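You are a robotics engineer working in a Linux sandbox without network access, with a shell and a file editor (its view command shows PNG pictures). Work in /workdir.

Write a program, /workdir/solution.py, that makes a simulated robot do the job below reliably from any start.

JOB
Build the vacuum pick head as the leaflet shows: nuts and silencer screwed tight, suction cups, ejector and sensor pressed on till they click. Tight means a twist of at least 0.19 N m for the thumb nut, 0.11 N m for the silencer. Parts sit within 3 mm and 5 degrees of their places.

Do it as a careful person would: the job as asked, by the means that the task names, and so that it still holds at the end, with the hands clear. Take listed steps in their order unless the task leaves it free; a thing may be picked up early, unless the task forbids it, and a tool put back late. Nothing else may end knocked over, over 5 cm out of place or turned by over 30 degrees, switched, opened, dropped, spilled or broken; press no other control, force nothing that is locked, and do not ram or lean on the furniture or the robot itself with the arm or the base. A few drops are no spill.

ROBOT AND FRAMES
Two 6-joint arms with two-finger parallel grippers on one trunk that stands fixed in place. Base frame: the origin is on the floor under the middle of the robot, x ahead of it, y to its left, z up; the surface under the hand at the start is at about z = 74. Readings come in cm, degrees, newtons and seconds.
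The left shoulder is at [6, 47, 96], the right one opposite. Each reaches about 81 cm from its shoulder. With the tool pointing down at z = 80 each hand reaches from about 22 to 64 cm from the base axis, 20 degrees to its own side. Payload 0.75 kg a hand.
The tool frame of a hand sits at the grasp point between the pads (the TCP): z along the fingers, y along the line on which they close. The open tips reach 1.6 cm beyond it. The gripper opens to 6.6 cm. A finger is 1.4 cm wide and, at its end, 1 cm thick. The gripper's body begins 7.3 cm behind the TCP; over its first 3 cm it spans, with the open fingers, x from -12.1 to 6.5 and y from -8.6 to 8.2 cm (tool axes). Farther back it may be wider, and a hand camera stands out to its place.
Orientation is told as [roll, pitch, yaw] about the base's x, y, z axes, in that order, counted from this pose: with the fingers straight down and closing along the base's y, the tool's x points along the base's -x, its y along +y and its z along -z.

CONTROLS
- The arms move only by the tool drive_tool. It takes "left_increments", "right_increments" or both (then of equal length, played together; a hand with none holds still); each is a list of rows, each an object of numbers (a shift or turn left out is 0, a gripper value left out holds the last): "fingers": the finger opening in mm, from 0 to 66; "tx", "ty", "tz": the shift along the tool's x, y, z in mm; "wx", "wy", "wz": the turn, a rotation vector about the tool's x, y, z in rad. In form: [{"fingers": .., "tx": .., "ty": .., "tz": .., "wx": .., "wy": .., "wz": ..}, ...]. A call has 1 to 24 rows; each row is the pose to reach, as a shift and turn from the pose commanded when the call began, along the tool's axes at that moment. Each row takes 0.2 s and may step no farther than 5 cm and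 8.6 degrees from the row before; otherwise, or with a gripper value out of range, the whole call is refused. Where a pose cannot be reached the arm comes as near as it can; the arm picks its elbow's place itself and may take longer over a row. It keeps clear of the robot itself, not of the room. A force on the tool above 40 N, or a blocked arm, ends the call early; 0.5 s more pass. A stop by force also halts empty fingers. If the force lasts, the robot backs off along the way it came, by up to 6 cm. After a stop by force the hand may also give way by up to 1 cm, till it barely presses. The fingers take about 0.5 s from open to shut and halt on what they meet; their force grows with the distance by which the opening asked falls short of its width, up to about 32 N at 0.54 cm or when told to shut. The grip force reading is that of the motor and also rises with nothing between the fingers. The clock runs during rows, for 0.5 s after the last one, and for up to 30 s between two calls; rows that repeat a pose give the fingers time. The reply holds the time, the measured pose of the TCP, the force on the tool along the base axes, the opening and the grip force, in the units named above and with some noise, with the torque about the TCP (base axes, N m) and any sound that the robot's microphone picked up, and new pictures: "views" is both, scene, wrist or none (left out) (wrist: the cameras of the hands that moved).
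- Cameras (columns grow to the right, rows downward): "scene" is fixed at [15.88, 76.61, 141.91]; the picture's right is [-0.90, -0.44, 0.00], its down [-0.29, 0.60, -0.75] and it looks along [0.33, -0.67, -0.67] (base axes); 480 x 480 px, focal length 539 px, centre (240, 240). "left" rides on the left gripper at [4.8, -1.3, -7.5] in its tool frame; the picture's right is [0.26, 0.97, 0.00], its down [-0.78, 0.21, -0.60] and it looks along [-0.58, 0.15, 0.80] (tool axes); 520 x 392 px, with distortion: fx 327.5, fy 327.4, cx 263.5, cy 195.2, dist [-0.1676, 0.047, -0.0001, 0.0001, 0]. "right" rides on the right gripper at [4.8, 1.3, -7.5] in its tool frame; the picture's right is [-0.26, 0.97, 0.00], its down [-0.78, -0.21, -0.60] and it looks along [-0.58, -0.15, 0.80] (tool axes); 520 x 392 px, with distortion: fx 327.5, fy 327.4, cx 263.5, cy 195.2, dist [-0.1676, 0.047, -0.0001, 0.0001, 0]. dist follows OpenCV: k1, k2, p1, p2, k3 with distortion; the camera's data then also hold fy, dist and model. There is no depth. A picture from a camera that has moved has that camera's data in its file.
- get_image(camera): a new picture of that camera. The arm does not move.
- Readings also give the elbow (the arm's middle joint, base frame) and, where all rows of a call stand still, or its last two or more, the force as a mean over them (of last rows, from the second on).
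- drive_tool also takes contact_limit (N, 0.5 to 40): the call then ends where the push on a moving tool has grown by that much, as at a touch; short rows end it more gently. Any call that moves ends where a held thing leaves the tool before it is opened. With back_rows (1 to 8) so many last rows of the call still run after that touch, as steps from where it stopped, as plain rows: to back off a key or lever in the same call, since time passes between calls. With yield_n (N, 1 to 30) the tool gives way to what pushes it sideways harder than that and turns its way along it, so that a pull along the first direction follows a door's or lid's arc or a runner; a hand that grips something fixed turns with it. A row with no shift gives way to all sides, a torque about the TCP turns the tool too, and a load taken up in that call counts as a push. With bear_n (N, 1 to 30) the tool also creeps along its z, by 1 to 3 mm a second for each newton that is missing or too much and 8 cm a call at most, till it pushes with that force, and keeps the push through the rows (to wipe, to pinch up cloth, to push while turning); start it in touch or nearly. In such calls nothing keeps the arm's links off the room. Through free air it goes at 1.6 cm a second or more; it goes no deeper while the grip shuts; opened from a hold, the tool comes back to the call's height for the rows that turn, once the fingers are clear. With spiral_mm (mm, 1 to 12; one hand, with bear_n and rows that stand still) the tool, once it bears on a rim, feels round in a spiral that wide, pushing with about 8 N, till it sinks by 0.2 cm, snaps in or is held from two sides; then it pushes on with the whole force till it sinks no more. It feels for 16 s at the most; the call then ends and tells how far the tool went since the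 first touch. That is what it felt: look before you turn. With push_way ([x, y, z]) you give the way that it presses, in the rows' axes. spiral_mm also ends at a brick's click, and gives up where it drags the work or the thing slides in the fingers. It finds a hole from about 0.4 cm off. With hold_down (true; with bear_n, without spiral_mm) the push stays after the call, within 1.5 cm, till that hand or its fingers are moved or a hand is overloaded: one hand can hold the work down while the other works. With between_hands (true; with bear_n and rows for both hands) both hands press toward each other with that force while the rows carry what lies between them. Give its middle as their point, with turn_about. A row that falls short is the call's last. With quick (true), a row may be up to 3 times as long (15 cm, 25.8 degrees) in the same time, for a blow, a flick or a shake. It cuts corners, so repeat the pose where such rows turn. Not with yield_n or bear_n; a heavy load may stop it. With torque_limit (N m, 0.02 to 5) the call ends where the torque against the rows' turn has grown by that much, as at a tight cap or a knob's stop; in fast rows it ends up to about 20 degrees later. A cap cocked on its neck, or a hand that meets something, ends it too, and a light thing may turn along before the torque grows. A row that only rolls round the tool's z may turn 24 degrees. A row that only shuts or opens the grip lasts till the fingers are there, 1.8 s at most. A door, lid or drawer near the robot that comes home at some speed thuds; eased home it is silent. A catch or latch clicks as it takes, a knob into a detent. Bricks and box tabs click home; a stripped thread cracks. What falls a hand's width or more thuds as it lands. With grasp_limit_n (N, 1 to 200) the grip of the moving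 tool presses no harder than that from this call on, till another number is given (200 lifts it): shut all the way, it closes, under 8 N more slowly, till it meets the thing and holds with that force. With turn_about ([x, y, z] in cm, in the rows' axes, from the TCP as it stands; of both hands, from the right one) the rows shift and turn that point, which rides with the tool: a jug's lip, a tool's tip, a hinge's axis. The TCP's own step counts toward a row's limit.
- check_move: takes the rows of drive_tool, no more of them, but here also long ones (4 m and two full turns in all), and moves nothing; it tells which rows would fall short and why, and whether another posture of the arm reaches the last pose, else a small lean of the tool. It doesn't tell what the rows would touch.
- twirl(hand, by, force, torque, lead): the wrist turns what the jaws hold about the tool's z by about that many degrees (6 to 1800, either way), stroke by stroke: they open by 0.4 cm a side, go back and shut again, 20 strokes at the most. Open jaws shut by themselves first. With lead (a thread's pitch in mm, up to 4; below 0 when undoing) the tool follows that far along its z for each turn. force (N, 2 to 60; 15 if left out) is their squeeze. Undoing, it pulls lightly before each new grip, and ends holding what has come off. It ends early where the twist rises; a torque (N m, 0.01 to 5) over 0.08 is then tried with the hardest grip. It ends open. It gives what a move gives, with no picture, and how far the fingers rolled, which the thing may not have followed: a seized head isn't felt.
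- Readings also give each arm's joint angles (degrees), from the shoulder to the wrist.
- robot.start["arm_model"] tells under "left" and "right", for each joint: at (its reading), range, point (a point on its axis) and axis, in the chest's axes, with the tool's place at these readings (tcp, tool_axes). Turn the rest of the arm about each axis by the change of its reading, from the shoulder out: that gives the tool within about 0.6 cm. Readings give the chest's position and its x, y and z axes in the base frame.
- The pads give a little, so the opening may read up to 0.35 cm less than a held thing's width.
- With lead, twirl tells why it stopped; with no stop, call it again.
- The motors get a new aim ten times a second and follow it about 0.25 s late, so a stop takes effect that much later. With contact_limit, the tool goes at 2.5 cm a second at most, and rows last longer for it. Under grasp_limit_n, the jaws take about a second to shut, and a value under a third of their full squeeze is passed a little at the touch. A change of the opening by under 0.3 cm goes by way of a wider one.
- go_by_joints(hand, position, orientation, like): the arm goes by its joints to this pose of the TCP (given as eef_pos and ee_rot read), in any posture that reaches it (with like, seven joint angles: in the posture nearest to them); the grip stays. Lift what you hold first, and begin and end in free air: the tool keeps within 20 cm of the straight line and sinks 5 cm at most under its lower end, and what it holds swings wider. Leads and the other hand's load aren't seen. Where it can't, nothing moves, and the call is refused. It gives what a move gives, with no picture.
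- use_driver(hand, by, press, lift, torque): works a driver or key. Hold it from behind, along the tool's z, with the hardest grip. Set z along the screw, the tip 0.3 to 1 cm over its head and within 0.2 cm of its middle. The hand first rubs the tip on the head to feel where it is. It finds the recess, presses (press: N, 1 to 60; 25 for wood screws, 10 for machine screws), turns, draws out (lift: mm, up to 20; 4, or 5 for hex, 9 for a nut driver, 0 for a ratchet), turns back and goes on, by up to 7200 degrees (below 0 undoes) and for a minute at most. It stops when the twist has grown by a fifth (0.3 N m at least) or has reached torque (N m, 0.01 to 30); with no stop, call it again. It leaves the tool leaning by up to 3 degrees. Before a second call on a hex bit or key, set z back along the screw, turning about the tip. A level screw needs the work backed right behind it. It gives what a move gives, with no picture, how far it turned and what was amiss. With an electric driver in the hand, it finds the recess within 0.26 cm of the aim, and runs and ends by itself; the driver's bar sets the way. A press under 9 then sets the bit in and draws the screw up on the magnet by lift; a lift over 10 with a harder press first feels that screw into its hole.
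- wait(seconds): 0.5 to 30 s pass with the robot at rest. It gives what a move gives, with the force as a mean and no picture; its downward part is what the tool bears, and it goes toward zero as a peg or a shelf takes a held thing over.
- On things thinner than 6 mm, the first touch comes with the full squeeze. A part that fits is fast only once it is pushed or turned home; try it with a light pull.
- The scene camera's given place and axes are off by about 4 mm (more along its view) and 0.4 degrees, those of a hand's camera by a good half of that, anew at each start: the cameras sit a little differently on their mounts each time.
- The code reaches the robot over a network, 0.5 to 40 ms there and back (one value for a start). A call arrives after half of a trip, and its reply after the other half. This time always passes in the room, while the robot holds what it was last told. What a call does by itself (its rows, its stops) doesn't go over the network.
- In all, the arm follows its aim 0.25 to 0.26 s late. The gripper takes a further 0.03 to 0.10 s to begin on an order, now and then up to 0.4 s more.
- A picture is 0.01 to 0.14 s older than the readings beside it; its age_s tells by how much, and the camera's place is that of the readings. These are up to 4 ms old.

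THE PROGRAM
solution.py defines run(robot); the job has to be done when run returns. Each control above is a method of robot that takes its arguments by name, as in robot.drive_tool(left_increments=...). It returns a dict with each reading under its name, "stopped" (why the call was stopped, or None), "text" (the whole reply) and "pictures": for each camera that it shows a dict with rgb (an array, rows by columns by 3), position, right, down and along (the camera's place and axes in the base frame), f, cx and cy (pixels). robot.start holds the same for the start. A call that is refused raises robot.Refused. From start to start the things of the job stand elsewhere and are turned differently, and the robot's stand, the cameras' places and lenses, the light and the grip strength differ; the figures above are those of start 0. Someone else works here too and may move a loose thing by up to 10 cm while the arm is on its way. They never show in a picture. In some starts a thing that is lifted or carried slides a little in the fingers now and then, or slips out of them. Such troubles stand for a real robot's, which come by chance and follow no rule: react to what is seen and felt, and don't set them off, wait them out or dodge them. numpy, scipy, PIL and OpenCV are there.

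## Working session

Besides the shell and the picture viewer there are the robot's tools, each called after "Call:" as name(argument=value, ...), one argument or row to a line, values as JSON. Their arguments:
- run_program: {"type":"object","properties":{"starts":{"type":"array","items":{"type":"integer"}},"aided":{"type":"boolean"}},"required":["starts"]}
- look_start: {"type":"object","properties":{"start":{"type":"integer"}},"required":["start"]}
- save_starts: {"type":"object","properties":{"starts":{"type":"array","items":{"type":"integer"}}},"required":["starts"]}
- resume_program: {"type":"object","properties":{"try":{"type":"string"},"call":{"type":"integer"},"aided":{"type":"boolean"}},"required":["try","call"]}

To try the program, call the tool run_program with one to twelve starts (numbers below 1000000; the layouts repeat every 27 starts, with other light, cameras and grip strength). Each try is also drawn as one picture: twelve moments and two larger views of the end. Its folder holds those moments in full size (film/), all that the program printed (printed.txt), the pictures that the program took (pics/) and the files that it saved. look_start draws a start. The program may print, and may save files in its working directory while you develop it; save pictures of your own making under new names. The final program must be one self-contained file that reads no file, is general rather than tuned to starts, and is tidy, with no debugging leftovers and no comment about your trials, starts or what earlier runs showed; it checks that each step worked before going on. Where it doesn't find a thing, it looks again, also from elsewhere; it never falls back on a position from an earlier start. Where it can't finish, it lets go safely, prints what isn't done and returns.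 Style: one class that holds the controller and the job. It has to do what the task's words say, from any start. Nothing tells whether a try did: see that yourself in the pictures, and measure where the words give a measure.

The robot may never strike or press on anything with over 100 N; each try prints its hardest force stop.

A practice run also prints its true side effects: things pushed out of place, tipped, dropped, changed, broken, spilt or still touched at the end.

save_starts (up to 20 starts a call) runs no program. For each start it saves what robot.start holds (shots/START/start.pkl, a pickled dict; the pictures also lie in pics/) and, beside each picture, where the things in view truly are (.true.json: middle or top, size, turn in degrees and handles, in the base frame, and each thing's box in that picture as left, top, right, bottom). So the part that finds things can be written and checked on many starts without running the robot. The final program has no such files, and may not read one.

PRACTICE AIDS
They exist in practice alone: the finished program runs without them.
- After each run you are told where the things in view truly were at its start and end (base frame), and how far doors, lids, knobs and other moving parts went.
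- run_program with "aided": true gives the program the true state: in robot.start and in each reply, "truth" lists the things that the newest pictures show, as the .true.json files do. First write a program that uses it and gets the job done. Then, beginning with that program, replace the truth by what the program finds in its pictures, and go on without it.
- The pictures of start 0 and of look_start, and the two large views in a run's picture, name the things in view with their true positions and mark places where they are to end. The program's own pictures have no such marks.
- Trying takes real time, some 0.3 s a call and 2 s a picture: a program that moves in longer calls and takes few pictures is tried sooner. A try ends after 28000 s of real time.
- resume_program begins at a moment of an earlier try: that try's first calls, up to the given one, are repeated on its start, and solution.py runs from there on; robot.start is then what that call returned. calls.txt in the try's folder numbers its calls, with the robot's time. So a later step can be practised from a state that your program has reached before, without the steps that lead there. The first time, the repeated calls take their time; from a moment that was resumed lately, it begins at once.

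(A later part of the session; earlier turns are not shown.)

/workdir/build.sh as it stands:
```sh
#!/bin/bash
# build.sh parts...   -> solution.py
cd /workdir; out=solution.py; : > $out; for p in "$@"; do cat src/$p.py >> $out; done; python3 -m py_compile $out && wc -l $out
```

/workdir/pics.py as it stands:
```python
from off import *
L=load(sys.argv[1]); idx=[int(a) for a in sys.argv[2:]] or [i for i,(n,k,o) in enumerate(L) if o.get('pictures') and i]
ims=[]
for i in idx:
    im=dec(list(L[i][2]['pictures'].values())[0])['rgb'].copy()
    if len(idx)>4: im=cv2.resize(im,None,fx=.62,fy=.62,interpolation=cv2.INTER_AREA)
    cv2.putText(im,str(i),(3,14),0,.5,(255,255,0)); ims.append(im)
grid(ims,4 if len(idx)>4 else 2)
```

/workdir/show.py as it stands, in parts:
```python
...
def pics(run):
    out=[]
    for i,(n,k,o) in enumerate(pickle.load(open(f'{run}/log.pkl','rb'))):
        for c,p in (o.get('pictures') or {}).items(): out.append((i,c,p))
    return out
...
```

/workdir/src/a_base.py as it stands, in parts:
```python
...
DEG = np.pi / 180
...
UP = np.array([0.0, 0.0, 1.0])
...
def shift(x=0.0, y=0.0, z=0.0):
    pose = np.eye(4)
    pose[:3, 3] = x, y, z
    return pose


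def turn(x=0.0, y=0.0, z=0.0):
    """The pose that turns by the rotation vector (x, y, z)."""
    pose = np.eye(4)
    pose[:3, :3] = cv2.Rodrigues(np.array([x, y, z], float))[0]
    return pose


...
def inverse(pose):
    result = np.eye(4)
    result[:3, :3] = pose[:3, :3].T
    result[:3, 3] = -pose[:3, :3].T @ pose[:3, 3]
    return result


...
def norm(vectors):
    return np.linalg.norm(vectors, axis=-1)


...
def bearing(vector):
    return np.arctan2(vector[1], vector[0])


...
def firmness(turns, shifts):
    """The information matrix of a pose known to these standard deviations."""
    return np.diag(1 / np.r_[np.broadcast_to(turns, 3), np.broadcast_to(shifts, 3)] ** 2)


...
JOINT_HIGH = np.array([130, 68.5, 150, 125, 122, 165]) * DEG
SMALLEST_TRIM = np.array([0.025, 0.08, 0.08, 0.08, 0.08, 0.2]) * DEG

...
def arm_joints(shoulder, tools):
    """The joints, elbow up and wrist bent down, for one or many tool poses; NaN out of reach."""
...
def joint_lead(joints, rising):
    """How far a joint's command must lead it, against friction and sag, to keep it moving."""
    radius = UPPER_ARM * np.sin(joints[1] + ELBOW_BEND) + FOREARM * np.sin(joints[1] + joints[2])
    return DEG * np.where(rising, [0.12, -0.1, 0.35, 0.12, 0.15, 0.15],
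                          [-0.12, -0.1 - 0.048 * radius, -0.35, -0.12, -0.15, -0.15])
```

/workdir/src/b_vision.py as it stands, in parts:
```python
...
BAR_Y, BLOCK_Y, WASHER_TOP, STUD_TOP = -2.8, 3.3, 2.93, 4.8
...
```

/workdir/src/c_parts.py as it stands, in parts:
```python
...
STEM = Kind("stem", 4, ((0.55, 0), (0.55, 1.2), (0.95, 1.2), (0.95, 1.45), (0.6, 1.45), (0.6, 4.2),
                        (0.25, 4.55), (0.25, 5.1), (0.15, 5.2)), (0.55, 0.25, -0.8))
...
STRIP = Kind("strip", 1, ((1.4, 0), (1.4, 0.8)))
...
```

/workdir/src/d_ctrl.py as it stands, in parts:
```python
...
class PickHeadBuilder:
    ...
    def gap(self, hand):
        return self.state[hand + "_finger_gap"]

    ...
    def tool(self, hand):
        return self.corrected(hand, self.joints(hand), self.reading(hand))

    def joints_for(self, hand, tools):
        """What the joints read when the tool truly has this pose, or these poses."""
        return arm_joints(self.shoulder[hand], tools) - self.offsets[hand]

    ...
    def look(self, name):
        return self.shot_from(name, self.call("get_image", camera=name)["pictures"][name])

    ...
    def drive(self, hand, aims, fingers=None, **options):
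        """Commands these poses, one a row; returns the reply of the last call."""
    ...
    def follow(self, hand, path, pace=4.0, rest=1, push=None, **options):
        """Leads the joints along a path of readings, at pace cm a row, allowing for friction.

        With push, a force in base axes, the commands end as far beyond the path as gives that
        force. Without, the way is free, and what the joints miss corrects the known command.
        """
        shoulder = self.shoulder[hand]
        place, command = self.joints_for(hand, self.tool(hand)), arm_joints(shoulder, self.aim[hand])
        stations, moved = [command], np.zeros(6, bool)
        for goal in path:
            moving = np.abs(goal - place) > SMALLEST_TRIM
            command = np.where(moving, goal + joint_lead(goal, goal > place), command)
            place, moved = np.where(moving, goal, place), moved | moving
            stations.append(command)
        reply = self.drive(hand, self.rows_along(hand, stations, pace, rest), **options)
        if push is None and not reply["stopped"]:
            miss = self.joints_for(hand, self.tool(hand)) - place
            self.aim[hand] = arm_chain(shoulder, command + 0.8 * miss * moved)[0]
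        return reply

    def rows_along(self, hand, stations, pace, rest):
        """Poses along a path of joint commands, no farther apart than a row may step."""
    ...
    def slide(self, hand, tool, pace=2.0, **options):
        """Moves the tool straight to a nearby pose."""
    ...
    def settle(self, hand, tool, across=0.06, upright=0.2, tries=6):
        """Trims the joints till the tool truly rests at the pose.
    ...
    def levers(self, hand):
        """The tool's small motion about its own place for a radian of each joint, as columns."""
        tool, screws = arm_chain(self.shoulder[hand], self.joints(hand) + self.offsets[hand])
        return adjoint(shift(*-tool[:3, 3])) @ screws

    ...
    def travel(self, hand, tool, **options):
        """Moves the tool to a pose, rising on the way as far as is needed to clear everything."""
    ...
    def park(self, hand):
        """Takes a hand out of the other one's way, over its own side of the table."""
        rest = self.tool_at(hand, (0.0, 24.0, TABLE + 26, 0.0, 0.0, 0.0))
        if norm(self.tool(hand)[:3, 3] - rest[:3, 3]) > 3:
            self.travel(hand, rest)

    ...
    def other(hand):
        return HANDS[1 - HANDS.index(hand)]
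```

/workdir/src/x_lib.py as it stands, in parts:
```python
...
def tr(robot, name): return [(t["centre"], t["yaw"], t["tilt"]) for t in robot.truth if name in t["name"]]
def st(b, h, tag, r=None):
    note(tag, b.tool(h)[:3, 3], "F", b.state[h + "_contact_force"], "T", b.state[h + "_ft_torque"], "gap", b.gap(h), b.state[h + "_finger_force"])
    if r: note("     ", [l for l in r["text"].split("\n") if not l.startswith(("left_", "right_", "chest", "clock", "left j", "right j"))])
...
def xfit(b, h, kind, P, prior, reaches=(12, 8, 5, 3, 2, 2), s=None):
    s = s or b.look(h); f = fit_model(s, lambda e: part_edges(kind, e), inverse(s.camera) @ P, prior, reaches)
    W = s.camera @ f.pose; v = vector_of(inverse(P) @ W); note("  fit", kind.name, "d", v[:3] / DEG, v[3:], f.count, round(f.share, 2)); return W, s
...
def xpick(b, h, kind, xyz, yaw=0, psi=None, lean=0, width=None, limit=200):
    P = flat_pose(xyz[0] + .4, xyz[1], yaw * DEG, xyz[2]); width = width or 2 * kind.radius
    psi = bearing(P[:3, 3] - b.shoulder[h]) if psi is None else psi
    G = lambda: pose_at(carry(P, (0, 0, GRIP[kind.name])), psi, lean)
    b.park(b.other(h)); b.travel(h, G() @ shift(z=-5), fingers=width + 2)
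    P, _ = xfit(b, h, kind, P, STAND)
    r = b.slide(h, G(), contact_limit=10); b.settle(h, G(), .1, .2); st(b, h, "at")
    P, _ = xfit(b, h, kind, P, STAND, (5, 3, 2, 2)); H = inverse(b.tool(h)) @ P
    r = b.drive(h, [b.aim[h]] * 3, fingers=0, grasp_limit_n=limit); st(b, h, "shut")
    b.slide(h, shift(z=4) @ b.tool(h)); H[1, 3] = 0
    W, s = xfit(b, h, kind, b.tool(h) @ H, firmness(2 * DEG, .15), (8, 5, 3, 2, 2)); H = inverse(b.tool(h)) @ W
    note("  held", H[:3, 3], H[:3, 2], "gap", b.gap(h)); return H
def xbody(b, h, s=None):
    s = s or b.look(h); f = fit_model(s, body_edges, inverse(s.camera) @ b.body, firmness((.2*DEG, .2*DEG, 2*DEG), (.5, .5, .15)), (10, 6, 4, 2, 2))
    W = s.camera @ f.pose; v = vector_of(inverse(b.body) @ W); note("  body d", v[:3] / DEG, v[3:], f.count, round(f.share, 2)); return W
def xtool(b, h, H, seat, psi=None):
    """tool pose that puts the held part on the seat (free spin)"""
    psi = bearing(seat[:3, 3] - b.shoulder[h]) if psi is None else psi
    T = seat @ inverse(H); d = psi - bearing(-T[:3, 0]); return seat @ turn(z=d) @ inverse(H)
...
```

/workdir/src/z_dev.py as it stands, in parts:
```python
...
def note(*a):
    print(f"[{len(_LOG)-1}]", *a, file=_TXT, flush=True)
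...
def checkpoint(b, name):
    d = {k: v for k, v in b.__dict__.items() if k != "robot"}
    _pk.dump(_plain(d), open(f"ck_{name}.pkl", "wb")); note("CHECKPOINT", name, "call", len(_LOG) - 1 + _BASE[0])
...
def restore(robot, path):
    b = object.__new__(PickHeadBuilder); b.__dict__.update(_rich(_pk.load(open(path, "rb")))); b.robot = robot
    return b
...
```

Call:
resume_program(
  try="runs/009_start0",
  call=58,
  aided=true,
)

```text
start 0: the program ran to its end; ended at 191 s after 62 calls; force stops 0; side effects: none; picture: runs/013_start0/film.png
truly, at the start (base frame, cm): pick head body middle [42.7, 2.8, 76.4], turned 79.0 degrees; brass stem middle [36.3, 45.8, 76.6], turned 57.0 degrees; brass stem middle [26.5, 30.7, 76.6], turned -69.0 degrees; brass stem middle [56.9, 16.7, 76.6], turned -136.0 degrees; brass stem middle [29.0, -0.1, 76.6], turned -88.0 degrees; retaining strip middle [52.6, -34.7, 75.6], turned -99.0 degrees; thumb nut middle [49.7, -18.2, 74.7], turned -1.0 degrees; thumb nut middle [29.1, -34.9, 74.7], turned 150.0 degrees; silencer middle [70.4, -22.2, 76.2], turned -45.0 degrees; ejector cartridge middle [55.1, -5.9, 75.6], turned -42.0 degrees; vacuum sensor middle [30.4, -14.1, 75.6], turned 101.0 degrees; suction cup middle [61.2, 12.4, 74.9], turned 105.0 degrees; suction cup middle [26.7, 22.1, 74.9], turned 22.0 degrees; suction cup middle [30.6, 12.4, 74.9], turned 92.0 degrees; suction cup middle [36.3, 32.4, 74.9], turned 152.0 degrees; fitting stand middle [40.5, -27.0, 75.0], turned -90.0 degrees
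truly, at the end (base frame, cm): pick head body middle [42.7, 2.8, 76.4], turned 79.0 degrees; brass stem middle [36.3, 45.8, 76.6], turned 57.0 degrees; brass stem middle [26.5, 30.7, 76.6], turned -69.0 degrees; brass stem middle [56.9, 16.7, 76.6], turned -136.0 degrees; retaining strip middle [52.6, -34.7, 75.6], turned -99.0 degrees; thumb nut middle [29.1, -34.9, 74.7], turned 150.0 degrees; silencer middle [70.4, -22.2, 76.2], turned -45.0 degrees; vacuum sensor middle [30.4, -14.1, 75.6], turned 101.0 degrees; suction cup middle [61.2, 12.4, 74.9], turned 105.0 degrees; suction cup middle [26.7, 22.1, 74.9], turned 22.0 degrees; suction cup middle [30.6, 12.4, 74.9], turned 92.0 degrees; suction cup middle [36.3, 32.4, 74.9], turned 152.0 degrees; stem stand middle [45.5, 32.0, 74.9], turned -90.0 degrees; pick head leaflet middle [77.9, 11.1, 87.3], turned -96.0 degrees; fitting stand middle [40.5, -27.0, 75.0], turned -90.0 degrees; strip rest middle [52.6, -34.7, 74.6], turned -99.0 degrees
```

```bash
cd /workdir && cat > last.sh <<'E'
#!/bin/bash
# last.sh [start] [width]
cut -c1-${2:-260} $(ls -d /workdir/runs/*_start${1:-0} | tail -1)/notes.txt | tr -s ' ' | sed 's/-0\. /0 /g; s/ 0\. / 0 /g'
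E
chmod +x last.sh; ./last.sh
```

```text
[12] 4 1.2 1 [-0.57 -0.74 -0.63 -0.49 -0.71 -0.28 -0.61 -0.22 -0.57 -0.91] sd 0.19 radial res mm [ 1.49 -0.38 0.1 1.07 -0.22 0.15 -1.39 -0.03 -0.46 -0.33]
[22] 4 1.2 4 [-0.6 -0.33 -0.58 -0.43 -0.23 -0.18 -0.13 -0.45 -0.07 -0.41] sd 0.17 radial res mm [-0.53 0.66 -0.37 0.25 0.09 0.29 0.08 -0.31 0.55 -0.71]
[32] 4 -1.2 1 [0.48 0.05 0.33 0.49 0.41 0.32 0.28 0.01 0.18 0.14] sd 0.16 radial res mm [ 0.17 -0.7 0.17 0.89 0.09 -0.09 -0.2 -0.61 1.11 -0.83]
[42] 4 0.8 1 [-0.61 -0.25 -0.5 -0.66 -0.03 -0.59 -0.46 -0.8 -0.62 -0.06] sd 0.25 radial res mm [-0.53 -0.45 -0.18 -0.39 0.95 0.42 -0.48 -0.62 0.1 1.18]
[52] 2 1.3 1 [-0.2 -0.46 -0.1 -0.55 -0.25 -0.43 -0.47 -0.35 0.05 -0.29] sd 0.18 radial res mm [ 0.42 -0.46 0.85 -0.68 0.27 -0.75 -0.77 0.2 0.83 0.09]
[62] 2 1.3 4 [-0.53 0.04 -0.27 0.1 -0.05 0.19 0.33 0.02 -0.39 -0.01] sd 0.25 radial res mm [-1.61 0.82 -0.83 0.29 0.24 0.69 0.97 0.36 -1.04 0.09]
[62] real 74 s, cpu 0 s
```

```bash
cd /workdir
python3 - <<'E'
s=open('src/d_ctrl.py').read()
s=s.replace('''            stations.append(command)
        reply =''','''            stations.append(command)
        if push is not None:
            stations.append(command + self.levers(hand)[3:].T @ push / JOINT_STIFFNESS)
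        reply =''')
open('src/d_ctrl.py','w').write(s)
s=open('src/a_base.py').read()
s=s.replace("SMALLEST_TRIM =","JOINT_STIFFNESS = np.array([210, 460, 400, 60, 100, 60]) / DEG\nSMALLEST_TRIM =")
open('src/a_base.py','w').write(s)
E
cat >> src/x_lib.py <<'E'
def xrel(b, h, T):
    """tool place relative to T: radial, tangential, z"""
    return turn(z=-bearing(T[:3, 3] - b.shoulder[h]))[:3, :3] @ (b.tool(h)[:3, 3] - T[:3, 3])
def xprobe(b, h, T, offs, depth):
    R = turn(z=bearing(T[:3, 3] - b.shoulder[h]))[:3, :3]
    for o in offs:
        U = shift(*(R @ (*o, 0))) @ T
        b.slide(h, shift(z=1.2) @ U); b.slide(h, shift(z=.35) @ U); b.settle(h, shift(z=.35) @ U, .07, .25, 3); e = xrel(b, h, T)
        r = b.slide(h, shift(z=-depth) @ U, .25, push=np.zeros(3), rest=2); note("probe", o, "from", e, "to", xrel(b, h, T), r[h + "_mean force"], xsound(r))
def xsound(r): return [l for l in r["text"].split("\n") if not l.startswith(("left_", "right_", "chest", "clock", "left j", "right j"))]
E
cat > src/x_stem.py <<'E'
def run(robot):
    b = restore(robot, "/workdir/runs/009_start0/ck_cal.pkl"); h = "left"
    H = xpick(b, h, STEM, (36.3, 45.8, 74)); H = shift(0, 0, 3.6) @ turn(np.pi)
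    seat = b.body @ shift(7.5, BAR_Y, 2.6)
    b.travel(h, shift(z=5) @ xtool(b, h, H, seat)); B = xbody(b, h); seat = B @ shift(7.5, BAR_Y, 2.6)
    T = xtool(b, h, H, seat)
    xprobe(b, h, T, ((0, .35), (0, .25), (0, .17), (0, -.17), (0, -.25), (.17, 0), (-.17, 0), (.27, 0), (-.27, 0), (0, 0)), .6)
    for n in (0, 5, 10, 20):
        r = b.slide(h, shift(z=-1.2) @ T, .3, push=-n * UP, rest=2); note("push", n, xrel(b, h, T), r[h + "_mean force"], xsound(r))
    b.look(h); note(tr(robot, "stem")[0])
    b.slide(h, b.tool(h), push=0 * UP)
    r = b.drive(h, [b.aim[h]] * 3, fingers=3); st(b, h, "open", r)
    b.slide(h, shift(z=4) @ b.tool(h)); b.look(h); note(tr(robot, "stem")[0], tr(robot, "body"))
E
./build.sh a_base b_vision c_parts d_ctrl x_lib x_stem z_dev
```

```text
1024 solution.py
```

Call:
resume_program(
  try="runs/009_start0",
  call=58,
  aided=true,
)

```text
start 0: the program ran to its end; ended at 184 s after 64 calls; force stops 0; side effects: none; picture: runs/014_start0/film.png
truly, at the start (base frame, cm): pick head body middle [42.7, 2.8, 76.4], turned 79.0 degrees; brass stem middle [36.3, 45.8, 76.6], turned 57.0 degrees; brass stem middle [26.5, 30.7, 76.6], turned -69.0 degrees; brass stem middle [56.9, 16.7, 76.6], turned -136.0 degrees; brass stem middle [29.0, -0.1, 76.6], turned -88.0 degrees; retaining strip middle [52.6, -34.7, 75.6], turned -99.0 degrees; thumb nut middle [49.7, -18.2, 74.7], turned -1.0 degrees; thumb nut middle [29.1, -34.9, 74.7], turned 150.0 degrees; silencer middle [70.4, -22.2, 76.2], turned -45.0 degrees; ejector cartridge middle [55.1, -5.9, 75.6], turned -42.0 degrees; vacuum sensor middle [30.4, -14.1, 75.6], turned 101.0 degrees; suction cup middle [61.2, 12.4, 74.9], turned 105.0 degrees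; suction cup middle [26.7, 22.1, 74.9], turned 22.0 degrees; suction cup middle [30.6, 12.4, 74.9], turned 92.0 degrees; suction cup middle [36.3, 32.4, 74.9], turned 152.0 degrees; fitting stand middle [40.5, -27.0, 75.0], turned -90.0 degrees
truly, at the end (base frame, cm): pick head body middle [42.7, 2.8, 76.4], turned 79.0 degrees; brass stem middle [46.9, 9.7, 78.0], turned 16.0 degrees; brass stem middle [26.5, 30.7, 76.6], turned -69.0 degrees; brass stem middle [56.9, 16.7, 76.6], turned -136.0 degrees; brass stem middle [29.0, -0.1, 76.6], turned -88.0 degrees; retaining strip middle [52.6, -34.7, 75.6], turned -99.0 degrees; thumb nut middle [29.1, -34.9, 74.7], turned 150.0 degrees; silencer middle [70.4, -22.2, 76.2], turned -45.0 degrees; ejector cartridge middle [55.1, -5.9, 75.6], turned -42.0 degrees; vacuum sensor middle [30.4, -14.1, 75.6], turned 101.0 degrees; suction cup middle [61.2, 12.4, 74.9], turned 105.0 degrees; suction cup middle [26.7, 22.1, 74.9], turned 22.0 degrees; suction cup middle [30.6, 12.4, 74.9], turned 92.0 degrees; suction cup middle [36.3, 32.4, 74.9], turned 152.0 degrees; stem stand middle [45.5, 32.0, 74.9], turned -90.0 degrees; pick head leaflet middle [77.9, 11.1, 87.3], turned -96.0 degrees
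```

```bash
cd /workdir && ./last.sh
```

```text
[2] fit stem d [ 0 -0.35 0.06] [ 0.09 0.01 -0.06] 69 0.92
[4] at [36.75 45.78 77.63] F [0.3, -1.0, 1.1] T [-0.05, -0.19, 0.06] gap 3.91 0.2
[5] fit stem d [-0.05 -0.07 0.24] [ 0.03 0.04 -0.04] 58 0.64
[6] shut [36.65 45.85 77.62] F [3.0, 0.4, 5.6] T [-0.01, 0.12, 0.03] gap 1.05 32.3
[8] fit stem d [ 1.4 -1.71 0 ] [ 0.14 0.03 -0.22] 18 0.78
[8] held [-0.22 0.04 3.96] [ 0.04 -0.03 -1. ] gap 1.05
[10] body d [0.05 0.01 0.04] [-0.02 -0.03 -0.02] 218 0.96
[16] probe (0, 0.35) from [-0.08 0.26 0.03] to [0.28 0.31 0.02] [1.62, -2.17, 10.59] []
[22] probe (0, 0.25) from [0.08 0.25 0.54] to [-0.09 0.04 -0.7 ] [-3.57, 1.06, 2.72] []
[28] probe (0, 0.17) from [0.06 0.23 0.74] to [0.09 0.19 0.01] [-5.63, 5.73, 8.26] []
[34] probe (0, -0.17) from [ 0.09 -0.19 0.47] to [ 0.3 -0.16 0.03] [1.02, -0.84, 9.93] []
[37] probe (0, -0.25) from [-0.03 -0.25 0.37] to [-0.06 -0.04 -0.64] [-7.66, 7.6, 1.73] []
[40] probe (0.17, 0) from [ 0.23 -0.02 0.42] to [ 0.27 -0.01 0 ] [0.93, -1.7, 13.9] []
[43] probe (-0.17, 0) from [-0.18 0.02 0.27] to [-0.12 0.01 -0.48] [2.97, -1.86, 2.72] []
[48] probe (0.27, 0) from [ 0.25 0 0.35] to [ 0.55 0.08 0 ] [4.58, -4.14, 15.52] []
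[51] probe (-0.27, 0) from [-0.27 -0.01 0.35] to [-0.12 0.01 -0.31] [-6.01, 5.63, 3.4] []
[55] probe (0, 0) from [ 0.05 -0.04 0.44] to [ 0.18 -0.04 -0.07] [0.96, -1.47, 5.81] []
[56] push 0 [ 0.2 0 -0.14] [0.21, -1.39, 14.02] []
[57] push 5 [ 0.08 0.04 -1.24] [5.6, -4.83, 8.79] []
[58] push 10 [ 0.1 0.04 -1.23] [-5.29, 4.81, 13.95] []
[59] push 20 [-0.06 0.02 -1.22] [13.86, -11.51, 7.46] []
[60] ([46.9, 9.7, 78.0], 16.0, 1)
[62] open [46.99 9.97 78.73] F [-0.3, 0.2, 1.4] T [-0.08, -0.13, -0.01] gap 2.97 0.0
[62] []
[64] ([46.9, 9.7, 78.0], 16.0, 0) [([42.7, 2.8, 76.4], 79.0, 0)]
[64] real 103 s, cpu 1 s
```

```bash
cd /workdir
cat >> src/x_lib.py <<'E'
PECKS = ((0, 0), (-.17, 0), (.17, 0), (0, .17), (0, -.17), (-.3, .12), (.3, -.12), (-.3, -.12), (.3, .12))
def xenter(b, h, T, sink=.25, n=4, pecks=PECKS):
    R = turn(z=bearing(T[:3, 3] - b.shoulder[h]))[:3, :3]
    for o in pecks:
        U = shift(*(R @ (*o, 0))) @ T
        b.slide(h, shift(z=1.0) @ U); b.slide(h, shift(z=.35) @ U); b.settle(h, shift(z=.35) @ U, .08, .25, 3); e = xrel(b, h, T)
        r = b.slide(h, shift(z=-.1) @ U, .25, push=-n * UP, rest=2); note("peck", o, "from", e, "to", xrel(b, h, T), r[h + "_mean force"], xsound(r))
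        if xrel(b, h, T)[2] < -sink: return True
def xover(b, h, H, local, psi=None, free=True, up=5):
    f = (lambda B: xtool(b, h, H, B @ local, psi)) if free else (lambda B: B @ local @ inverse(H))
    b.park(b.other(h)); b.travel(h, shift(z=up) @ f(b.body)); return f(xbody(b, h))
def xhome(b, h, T, depth, pushes):
    T = T.copy(); T[:2, 3] = b.tool(h)[:2, 3]
    for n in pushes:
        r = b.slide(h, shift(z=-depth) @ T, .3, push=-n * UP, rest=2); note("push", n, xrel(b, h, T), r[h + "_mean force"], xsound(r), b.gap(h))
        if any("click" in l for l in xsound(r)): break
def xleave(b, h, extra=1.6):
    b.slide(h, b.tool(h), push=0 * UP) ; c = arm_joints(b.shoulder[h], b.aim[h]); q = b.joints_for(h, b.tool(h))
    c = q + (joint_lead(q, True) + joint_lead(q, False)) / 2 * (0, .5, 1, 1, 1, 1)
    b.drive(h, b.rows_along(h, [arm_joints(b.shoulder[h], b.aim[h]), c], 1, 0))
    r = b.drive(h, [b.aim[h]] * 2, fingers=b.gap(h) + extra); st(b, h, "open")
    b.slide(h, b.tool(h) @ shift(z=-5)); b.look(h)
def near(robot, name, p): return min(tr(robot, name), key=lambda t: norm(np.subtract(t[0][:2], p[:2])), default=None)
def xheld(H, kind):
    H = H.copy(); return H
E
python3 - <<'E'
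s=open('/workdir/src/x_lib.py').read()
s=s.replace('''    b.slide(h, shift(z=4) @ b.tool(h)); H[1, 3] = 0
    W, s = xfit(b, h, kind, b.tool(h) @ H, firmness(2 * DEG, .15), (8, 5, 3, 2, 2)); H = inverse(b.tool(h)) @ W
''','''    H[1, 3] = 0; b.look(h); b.slide(h, shift(z=4) @ b.tool(h)); b.look(h)
''')
open('/workdir/src/x_lib.py','w').write(s)
E
cat > src/x_job.py <<'E'
def run(robot):
    b = restore(robot, "/workdir/runs/009_start0/ck_cal.pkl"); h = "left"
    for xy, x, lean in (((36.3, 45.8), 7.5, 0), ((26.5, 30.7), 2.5, 0), ((56.9, 16.7), -2.5, 10), ((29, -.1), -7.5, 20)):
        H = xpick(b, h, STEM, (*xy, 74), lean=lean * DEG)
        T = xover(b, h, H, shift(x, BAR_Y, 2.6)); xenter(b, h, T); xhome(b, h, T, 1.2, (5,)); xleave(b, h); note(near(robot, "stem", T[:3, 3]))
    checkpoint(b, "stems"); h = "right"
    H = xpick(b, h, STRIP, (52.6, -34.7, 75.2), 81, 81 * DEG, 14 * DEG)
    T = xover(b, h, H, shift(0, BAR_Y, 6.6), free=False, up=3); b.slide(h, shift(z=.4) @ T); b.settle(h, shift(z=.4) @ T); b.look(h)
    for d in (.6, 1.2, 1.8, 2.4, 3.0, 3.67):
        r = b.slide(h, shift(z=-d) @ T, .3, push=0 * UP, rest=2); note("down", d, xrel(b, h, T), r[h + "_mean force"], xsound(r))
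        if xrel(b, h, T)[2] > -d + .6: break
    b.look(h); note(tr(robot, "strip")); xhome(b, h, T, 3.67, (4,)); xleave(b, h); note(tr(robot, "strip"), tr(robot, "body"))
    checkpoint(b, "strip")
E
./build.sh a_base b_vision c_parts d_ctrl x_lib x_job z_dev
```

```text
1048 solution.py
```

Call:
resume_program(
  try="runs/009_start0",
  call=58,
  aided=true,
)

```text
start 0: the program ran to its end; ended at 258 s after 138 calls; force stops 0; side effects: none; picture: runs/015_start0/film.png
truly, at the start (base frame, cm): pick head body middle [42.7, 2.8, 76.4], turned 79.0 degrees; brass stem middle [36.3, 45.8, 76.6], turned 57.0 degrees; brass stem middle [26.5, 30.7, 76.6], turned -69.0 degrees; brass stem middle [56.9, 16.7, 76.6], turned -136.0 degrees; brass stem middle [29.0, -0.1, 76.6], turned -88.0 degrees; retaining strip middle [52.6, -34.7, 75.6], turned -99.0 degrees; thumb nut middle [49.7, -18.2, 74.7], turned -1.0 degrees; thumb nut middle [29.1, -34.9, 74.7], turned 150.0 degrees; silencer middle [70.4, -22.2, 76.2], turned -45.0 degrees; ejector cartridge middle [55.1, -5.9, 75.6], turned -42.0 degrees; vacuum sensor middle [30.4, -14.1, 75.6], turned 101.0 degrees; suction cup middle [61.2, 12.4, 74.9], turned 105.0 degrees; suction cup middle [26.7, 22.1, 74.9], turned 22.0 degrees; suction cup middle [30.6, 12.4, 74.9], turned 92.0 degrees; suction cup middle [36.3, 32.4, 74.9], turned 152.0 degrees; fitting stand middle [40.5, -27.0, 75.0], turned -90.0 degrees
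truly, at the end (base frame, cm): pick head body middle [42.7, 2.8, 76.4], turned 79.0 degrees; brass stem middle [46.9, 9.6, 78.0], turned 10.0 degrees; brass stem middle [45.9, 4.7, 78.0], turned -77.0 degrees; brass stem middle [45.0, -0.2, 78.0], turned -156.0 degrees; brass stem middle [44.0, -5.1, 78.0], turned -82.0 degrees; retaining strip middle [45.4, 2.2, 77.3], turned -101.0 degrees; silencer middle [70.4, -22.2, 76.2], turned -45.0 degrees; ejector cartridge middle [55.1, -5.9, 75.6], turned -42.0 degrees; suction cup middle [61.2, 12.4, 74.9], turned 105.0 degrees; suction cup middle [26.7, 22.1, 74.9], turned 22.0 degrees; suction cup middle [30.6, 12.4, 74.9], turned 92.0 degrees; suction cup middle [36.3, 32.4, 74.9], turned 152.0 degrees; fitting stand middle [40.5, -27.0, 75.0], turned -90.0 degrees; stem stand middle [45.5, 32.0, 74.9], turned -90.0 degrees; pick head leaflet middle [77.9, 11.1, 87.3], turned -96.0 degrees; strip rest middle [52.6, -34.7, 74.6], turned -99.0 degrees
```

```bash
cd /workdir && ./last.sh | grep -v -e '\] at ' -e '\] open'
```

```text
[2] fit stem d [ 0 -0.35 0.06] [ 0.09 0.01 -0.06] 69 0.92
[4] fit stem d [-0.07 0.05 1.12] [-0.01 0.04 0.03] 59 0.66
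[5] shut [36.79 45.75 77.6 ] F [0.1, -0.2, 5.4] T [0.0, 0.05, 0.02] gap 1.04 32.1
[8] held [0.05 0 3.67] [ 0 0 -1.] gap 1.04
[10] body d [0.1 0.1 0 ] [-0.05 -0.03 -0.01] 222 0.96
[14] peck (0, 0) from [-0.04 -0.02 0.39] to [-0.08 -0.04 -0.17] [2.82, -1.87, 4.66] []
[18] peck (-0.17, 0) from [-0.15 0.02 0.47] to [-0.31 0.04 -0.08] [4.96, -4.02, 11.81] []
[21] peck (0.17, 0) from [0.21 0.01 0.45] to [-0.02 0 -0.39] [3.47, -2.07, 2.17] []
[22] push 5 [-0.04 0.04 -1.26] [4.88, -4.04, 4.34] [] 1.04
[27] ([46.9, 9.7, 78.0], 17.0, 0)
[29] fit stem d [ 0.02 -0.18 3.53] [ 0.04 0.03 -0.05] 68 0.93
[32] fit stem d [-0.19 0.19 -0.03] [0.03 0.01 0.02] 69 0.77
[33] shut [26.8 30.8 77.54] F [0.2, 0.7, 2.6] T [-0.1, -0.11, 0.01] gap 1.08 31.7
[36] held [-0.05 0 3.6 ] [ 0 0. -1.] gap 1.08
[38] body d [ 0.09 -0.11 0.11] [0 -0.01 -0.04] 209 0.9
[41] peck (0, 0) from [0 0.04 0.33] to [-0.05 -0.07 -0.48] [-3.04, 3.75, 1.64] []
[42] push 5 [ 0.04 0.07 -1.24] [5.81, -6.22, 13.06] [] 1.08
[47] ([45.9, 4.7, 78.0], -77.0, 0)
[49] fit stem d [-0.19 -0.03 3.24] [ 0.1 0.06 -0.05] 67 0.74
[50] STOP drive_tool stopped in row 1 (left hand): the force on the tool changed by as much as was asked; the commanded pose now lies on the row's line, as far along as th
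[55] fit stem d [0 0.12 -3.38] [ 0 -0.04 0.06] 77 0.73
[56] shut [57.43 16.73 77.59] F [-10.0, 5.7, 2.1] T [0.04, -0.11, 0.04] gap 1.05 31.9
[59] held [0.63 0 3.53] [-0.18 0 -0.98] gap 1.05
[61] body d [0.18 0.06 0.04] [-0.05 0 -0.03] 137 0.86
[67] peck (0, 0) from [0.27 0.07 0.52] to [-0.06 0.02 -0.55] [4.58, -3.8, 3.3] []
[68] push 5 [ 0.05 0.04 -1.18] [5.73, -6.21, 14.0] [] 1.05
[73] ([44.9, -0.2, 78.0], -156.0, 0)
[75] fit stem d [-0.08 0 1.73] [ 0.08 0.01 -0.04] 87 0.84
[81] fit stem d [-0.07 0.04 0.05] [ 0 -0.01 0.04] 69 0.57
[82] shut [29.43 -0.01 77.54] F [1.1, -1.5, 0.2] T [-0.19, -0.04, -0.01] gap 1.05 31.6
[85] held [1.25 0 3.3 ] [-0.34 0 -0.94] gap 1.05
[87] body d [ 0.12 0 0 ] [-0.03 0.03 -0.01] 92 0.92
[90] peck (0, 0) from [-0.03 -0.05 0.26] to [ 0.1 -0.01 -0.09] [-1.85, 2.53, 4.77] []
[94] peck (-0.17, 0) from [-0.18 0.02 0.26] to [-0.13 -0.03 -0.16] [2.6, -2.61, 4.16] []
[97] peck (0.17, 0) from [0.24 0.03 0.56] to [ 0.18 -0.07 0.02] [0.61, 0.07, 8.58] []
[100] peck (0, 0.17) from [0.01 0.1 0.33] to [-0.08 0.01 -0.38] [-8.28, 8.77, 2.4] []
[101] push 5 [-0.02 0.01 -1.22] [4.67, -5.97, 13.11] [] 1.05
[106] ([44.0, -5.1, 78.0], -79.0, 0)
[106] CHECKPOINT stems call 106
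[109] fit strip d [ 0.11 0.18 -0.32] [ 0.05 -0.09 -0.03] 129 0.91
[111] fit strip d [ 0.16 -0.19 0.03] [ 0.04 0.04 -0.01] 135 0.94
[112] shut [ 53.22 -34.62 76.9 ] F [-3.2, -1.6, 2.7] T [-0.11, 0.02, 0.02] gap 2.7 32.1
[115] held [0.38 0 1.69] [-0.25 0 -0.97] gap 2.7
[117] body d [ 0.18 0.04 -0.17] [-0.02 0.07 0.05] 60 0.42
[126] down 0.6 [-0.01 -0.09 -0.42] [9.39, 10.12, -2.83] []
[127] down 1.2 [-0.08 0.02 -1.17] [1.38, 1.23, 1.56] []
[128] down 1.8 [-0.01 0.02 -1.75] [-8.31, -9.86, 0.91] []
[129] down 2.4 [ 0 -0.03 -2.48] [2.23, 3.28, 1.61] []
[130] down 3.0 [ 0.08 -0.05 -3.03] [-3.63, -4.2, 0.89] []
[131] down 3.67 [-0.02 0.02 -3.67] [-6.2, -7.05, 2.8] []
[132] [([45.4, 2.2, 77.3], -101.0, 0), ([52.6, -34.7, 74.6], -99.0, 0)]
[133] push 4 [ 0 0 -3.67] [-3.53, -4.07, 5.37] [] 2.7
[138] [([45.4, 2.2, 77.3], -101.0, 0), ([52.6, -34.7, 74.6], -99.0, 0)] [([42.7, 2.8, 76.4], 79.0, 0)]
[138] CHECKPOINT strip call 138
[138] real 217 s, cpu 3 s
```

```bash
cd /workdir && ls && wc -l src/*.py && cat build.sh
```

```text
__pycache__
an1.py
an2.py
build.sh
exp.py
geo.py
last.sh
m_body.py
m_fing.py
maps.py
meas.py
off.py
pics
pics.py
runs
shots
show.py
solution.py
src
start0
t1.py
t2.py
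t3.py
t4.py
t5.py
tmp
track.py
  145 src/a_base.py
  279 src/b_vision.py
   92 src/c_parts.py
  396 src/d_ctrl.py
   29 src/x_cal.py
   12 src/x_dith.py
   13 src/x_job.py
   69 src/x_lib.py
   23 src/x_lift.py
   13 src/x_stem.py
   22 src/x_step.py
   15 src/x_stiff.py
   54 src/z_dev.py
 1162 total
#!/bin/bash
# build.sh parts...   -> solution.py
cd /workdir; out=solution.py; : > $out; for p in "$@"; do cat src/$p.py >> $out; done; python3 -m py_compile $out && wc -l $out
```

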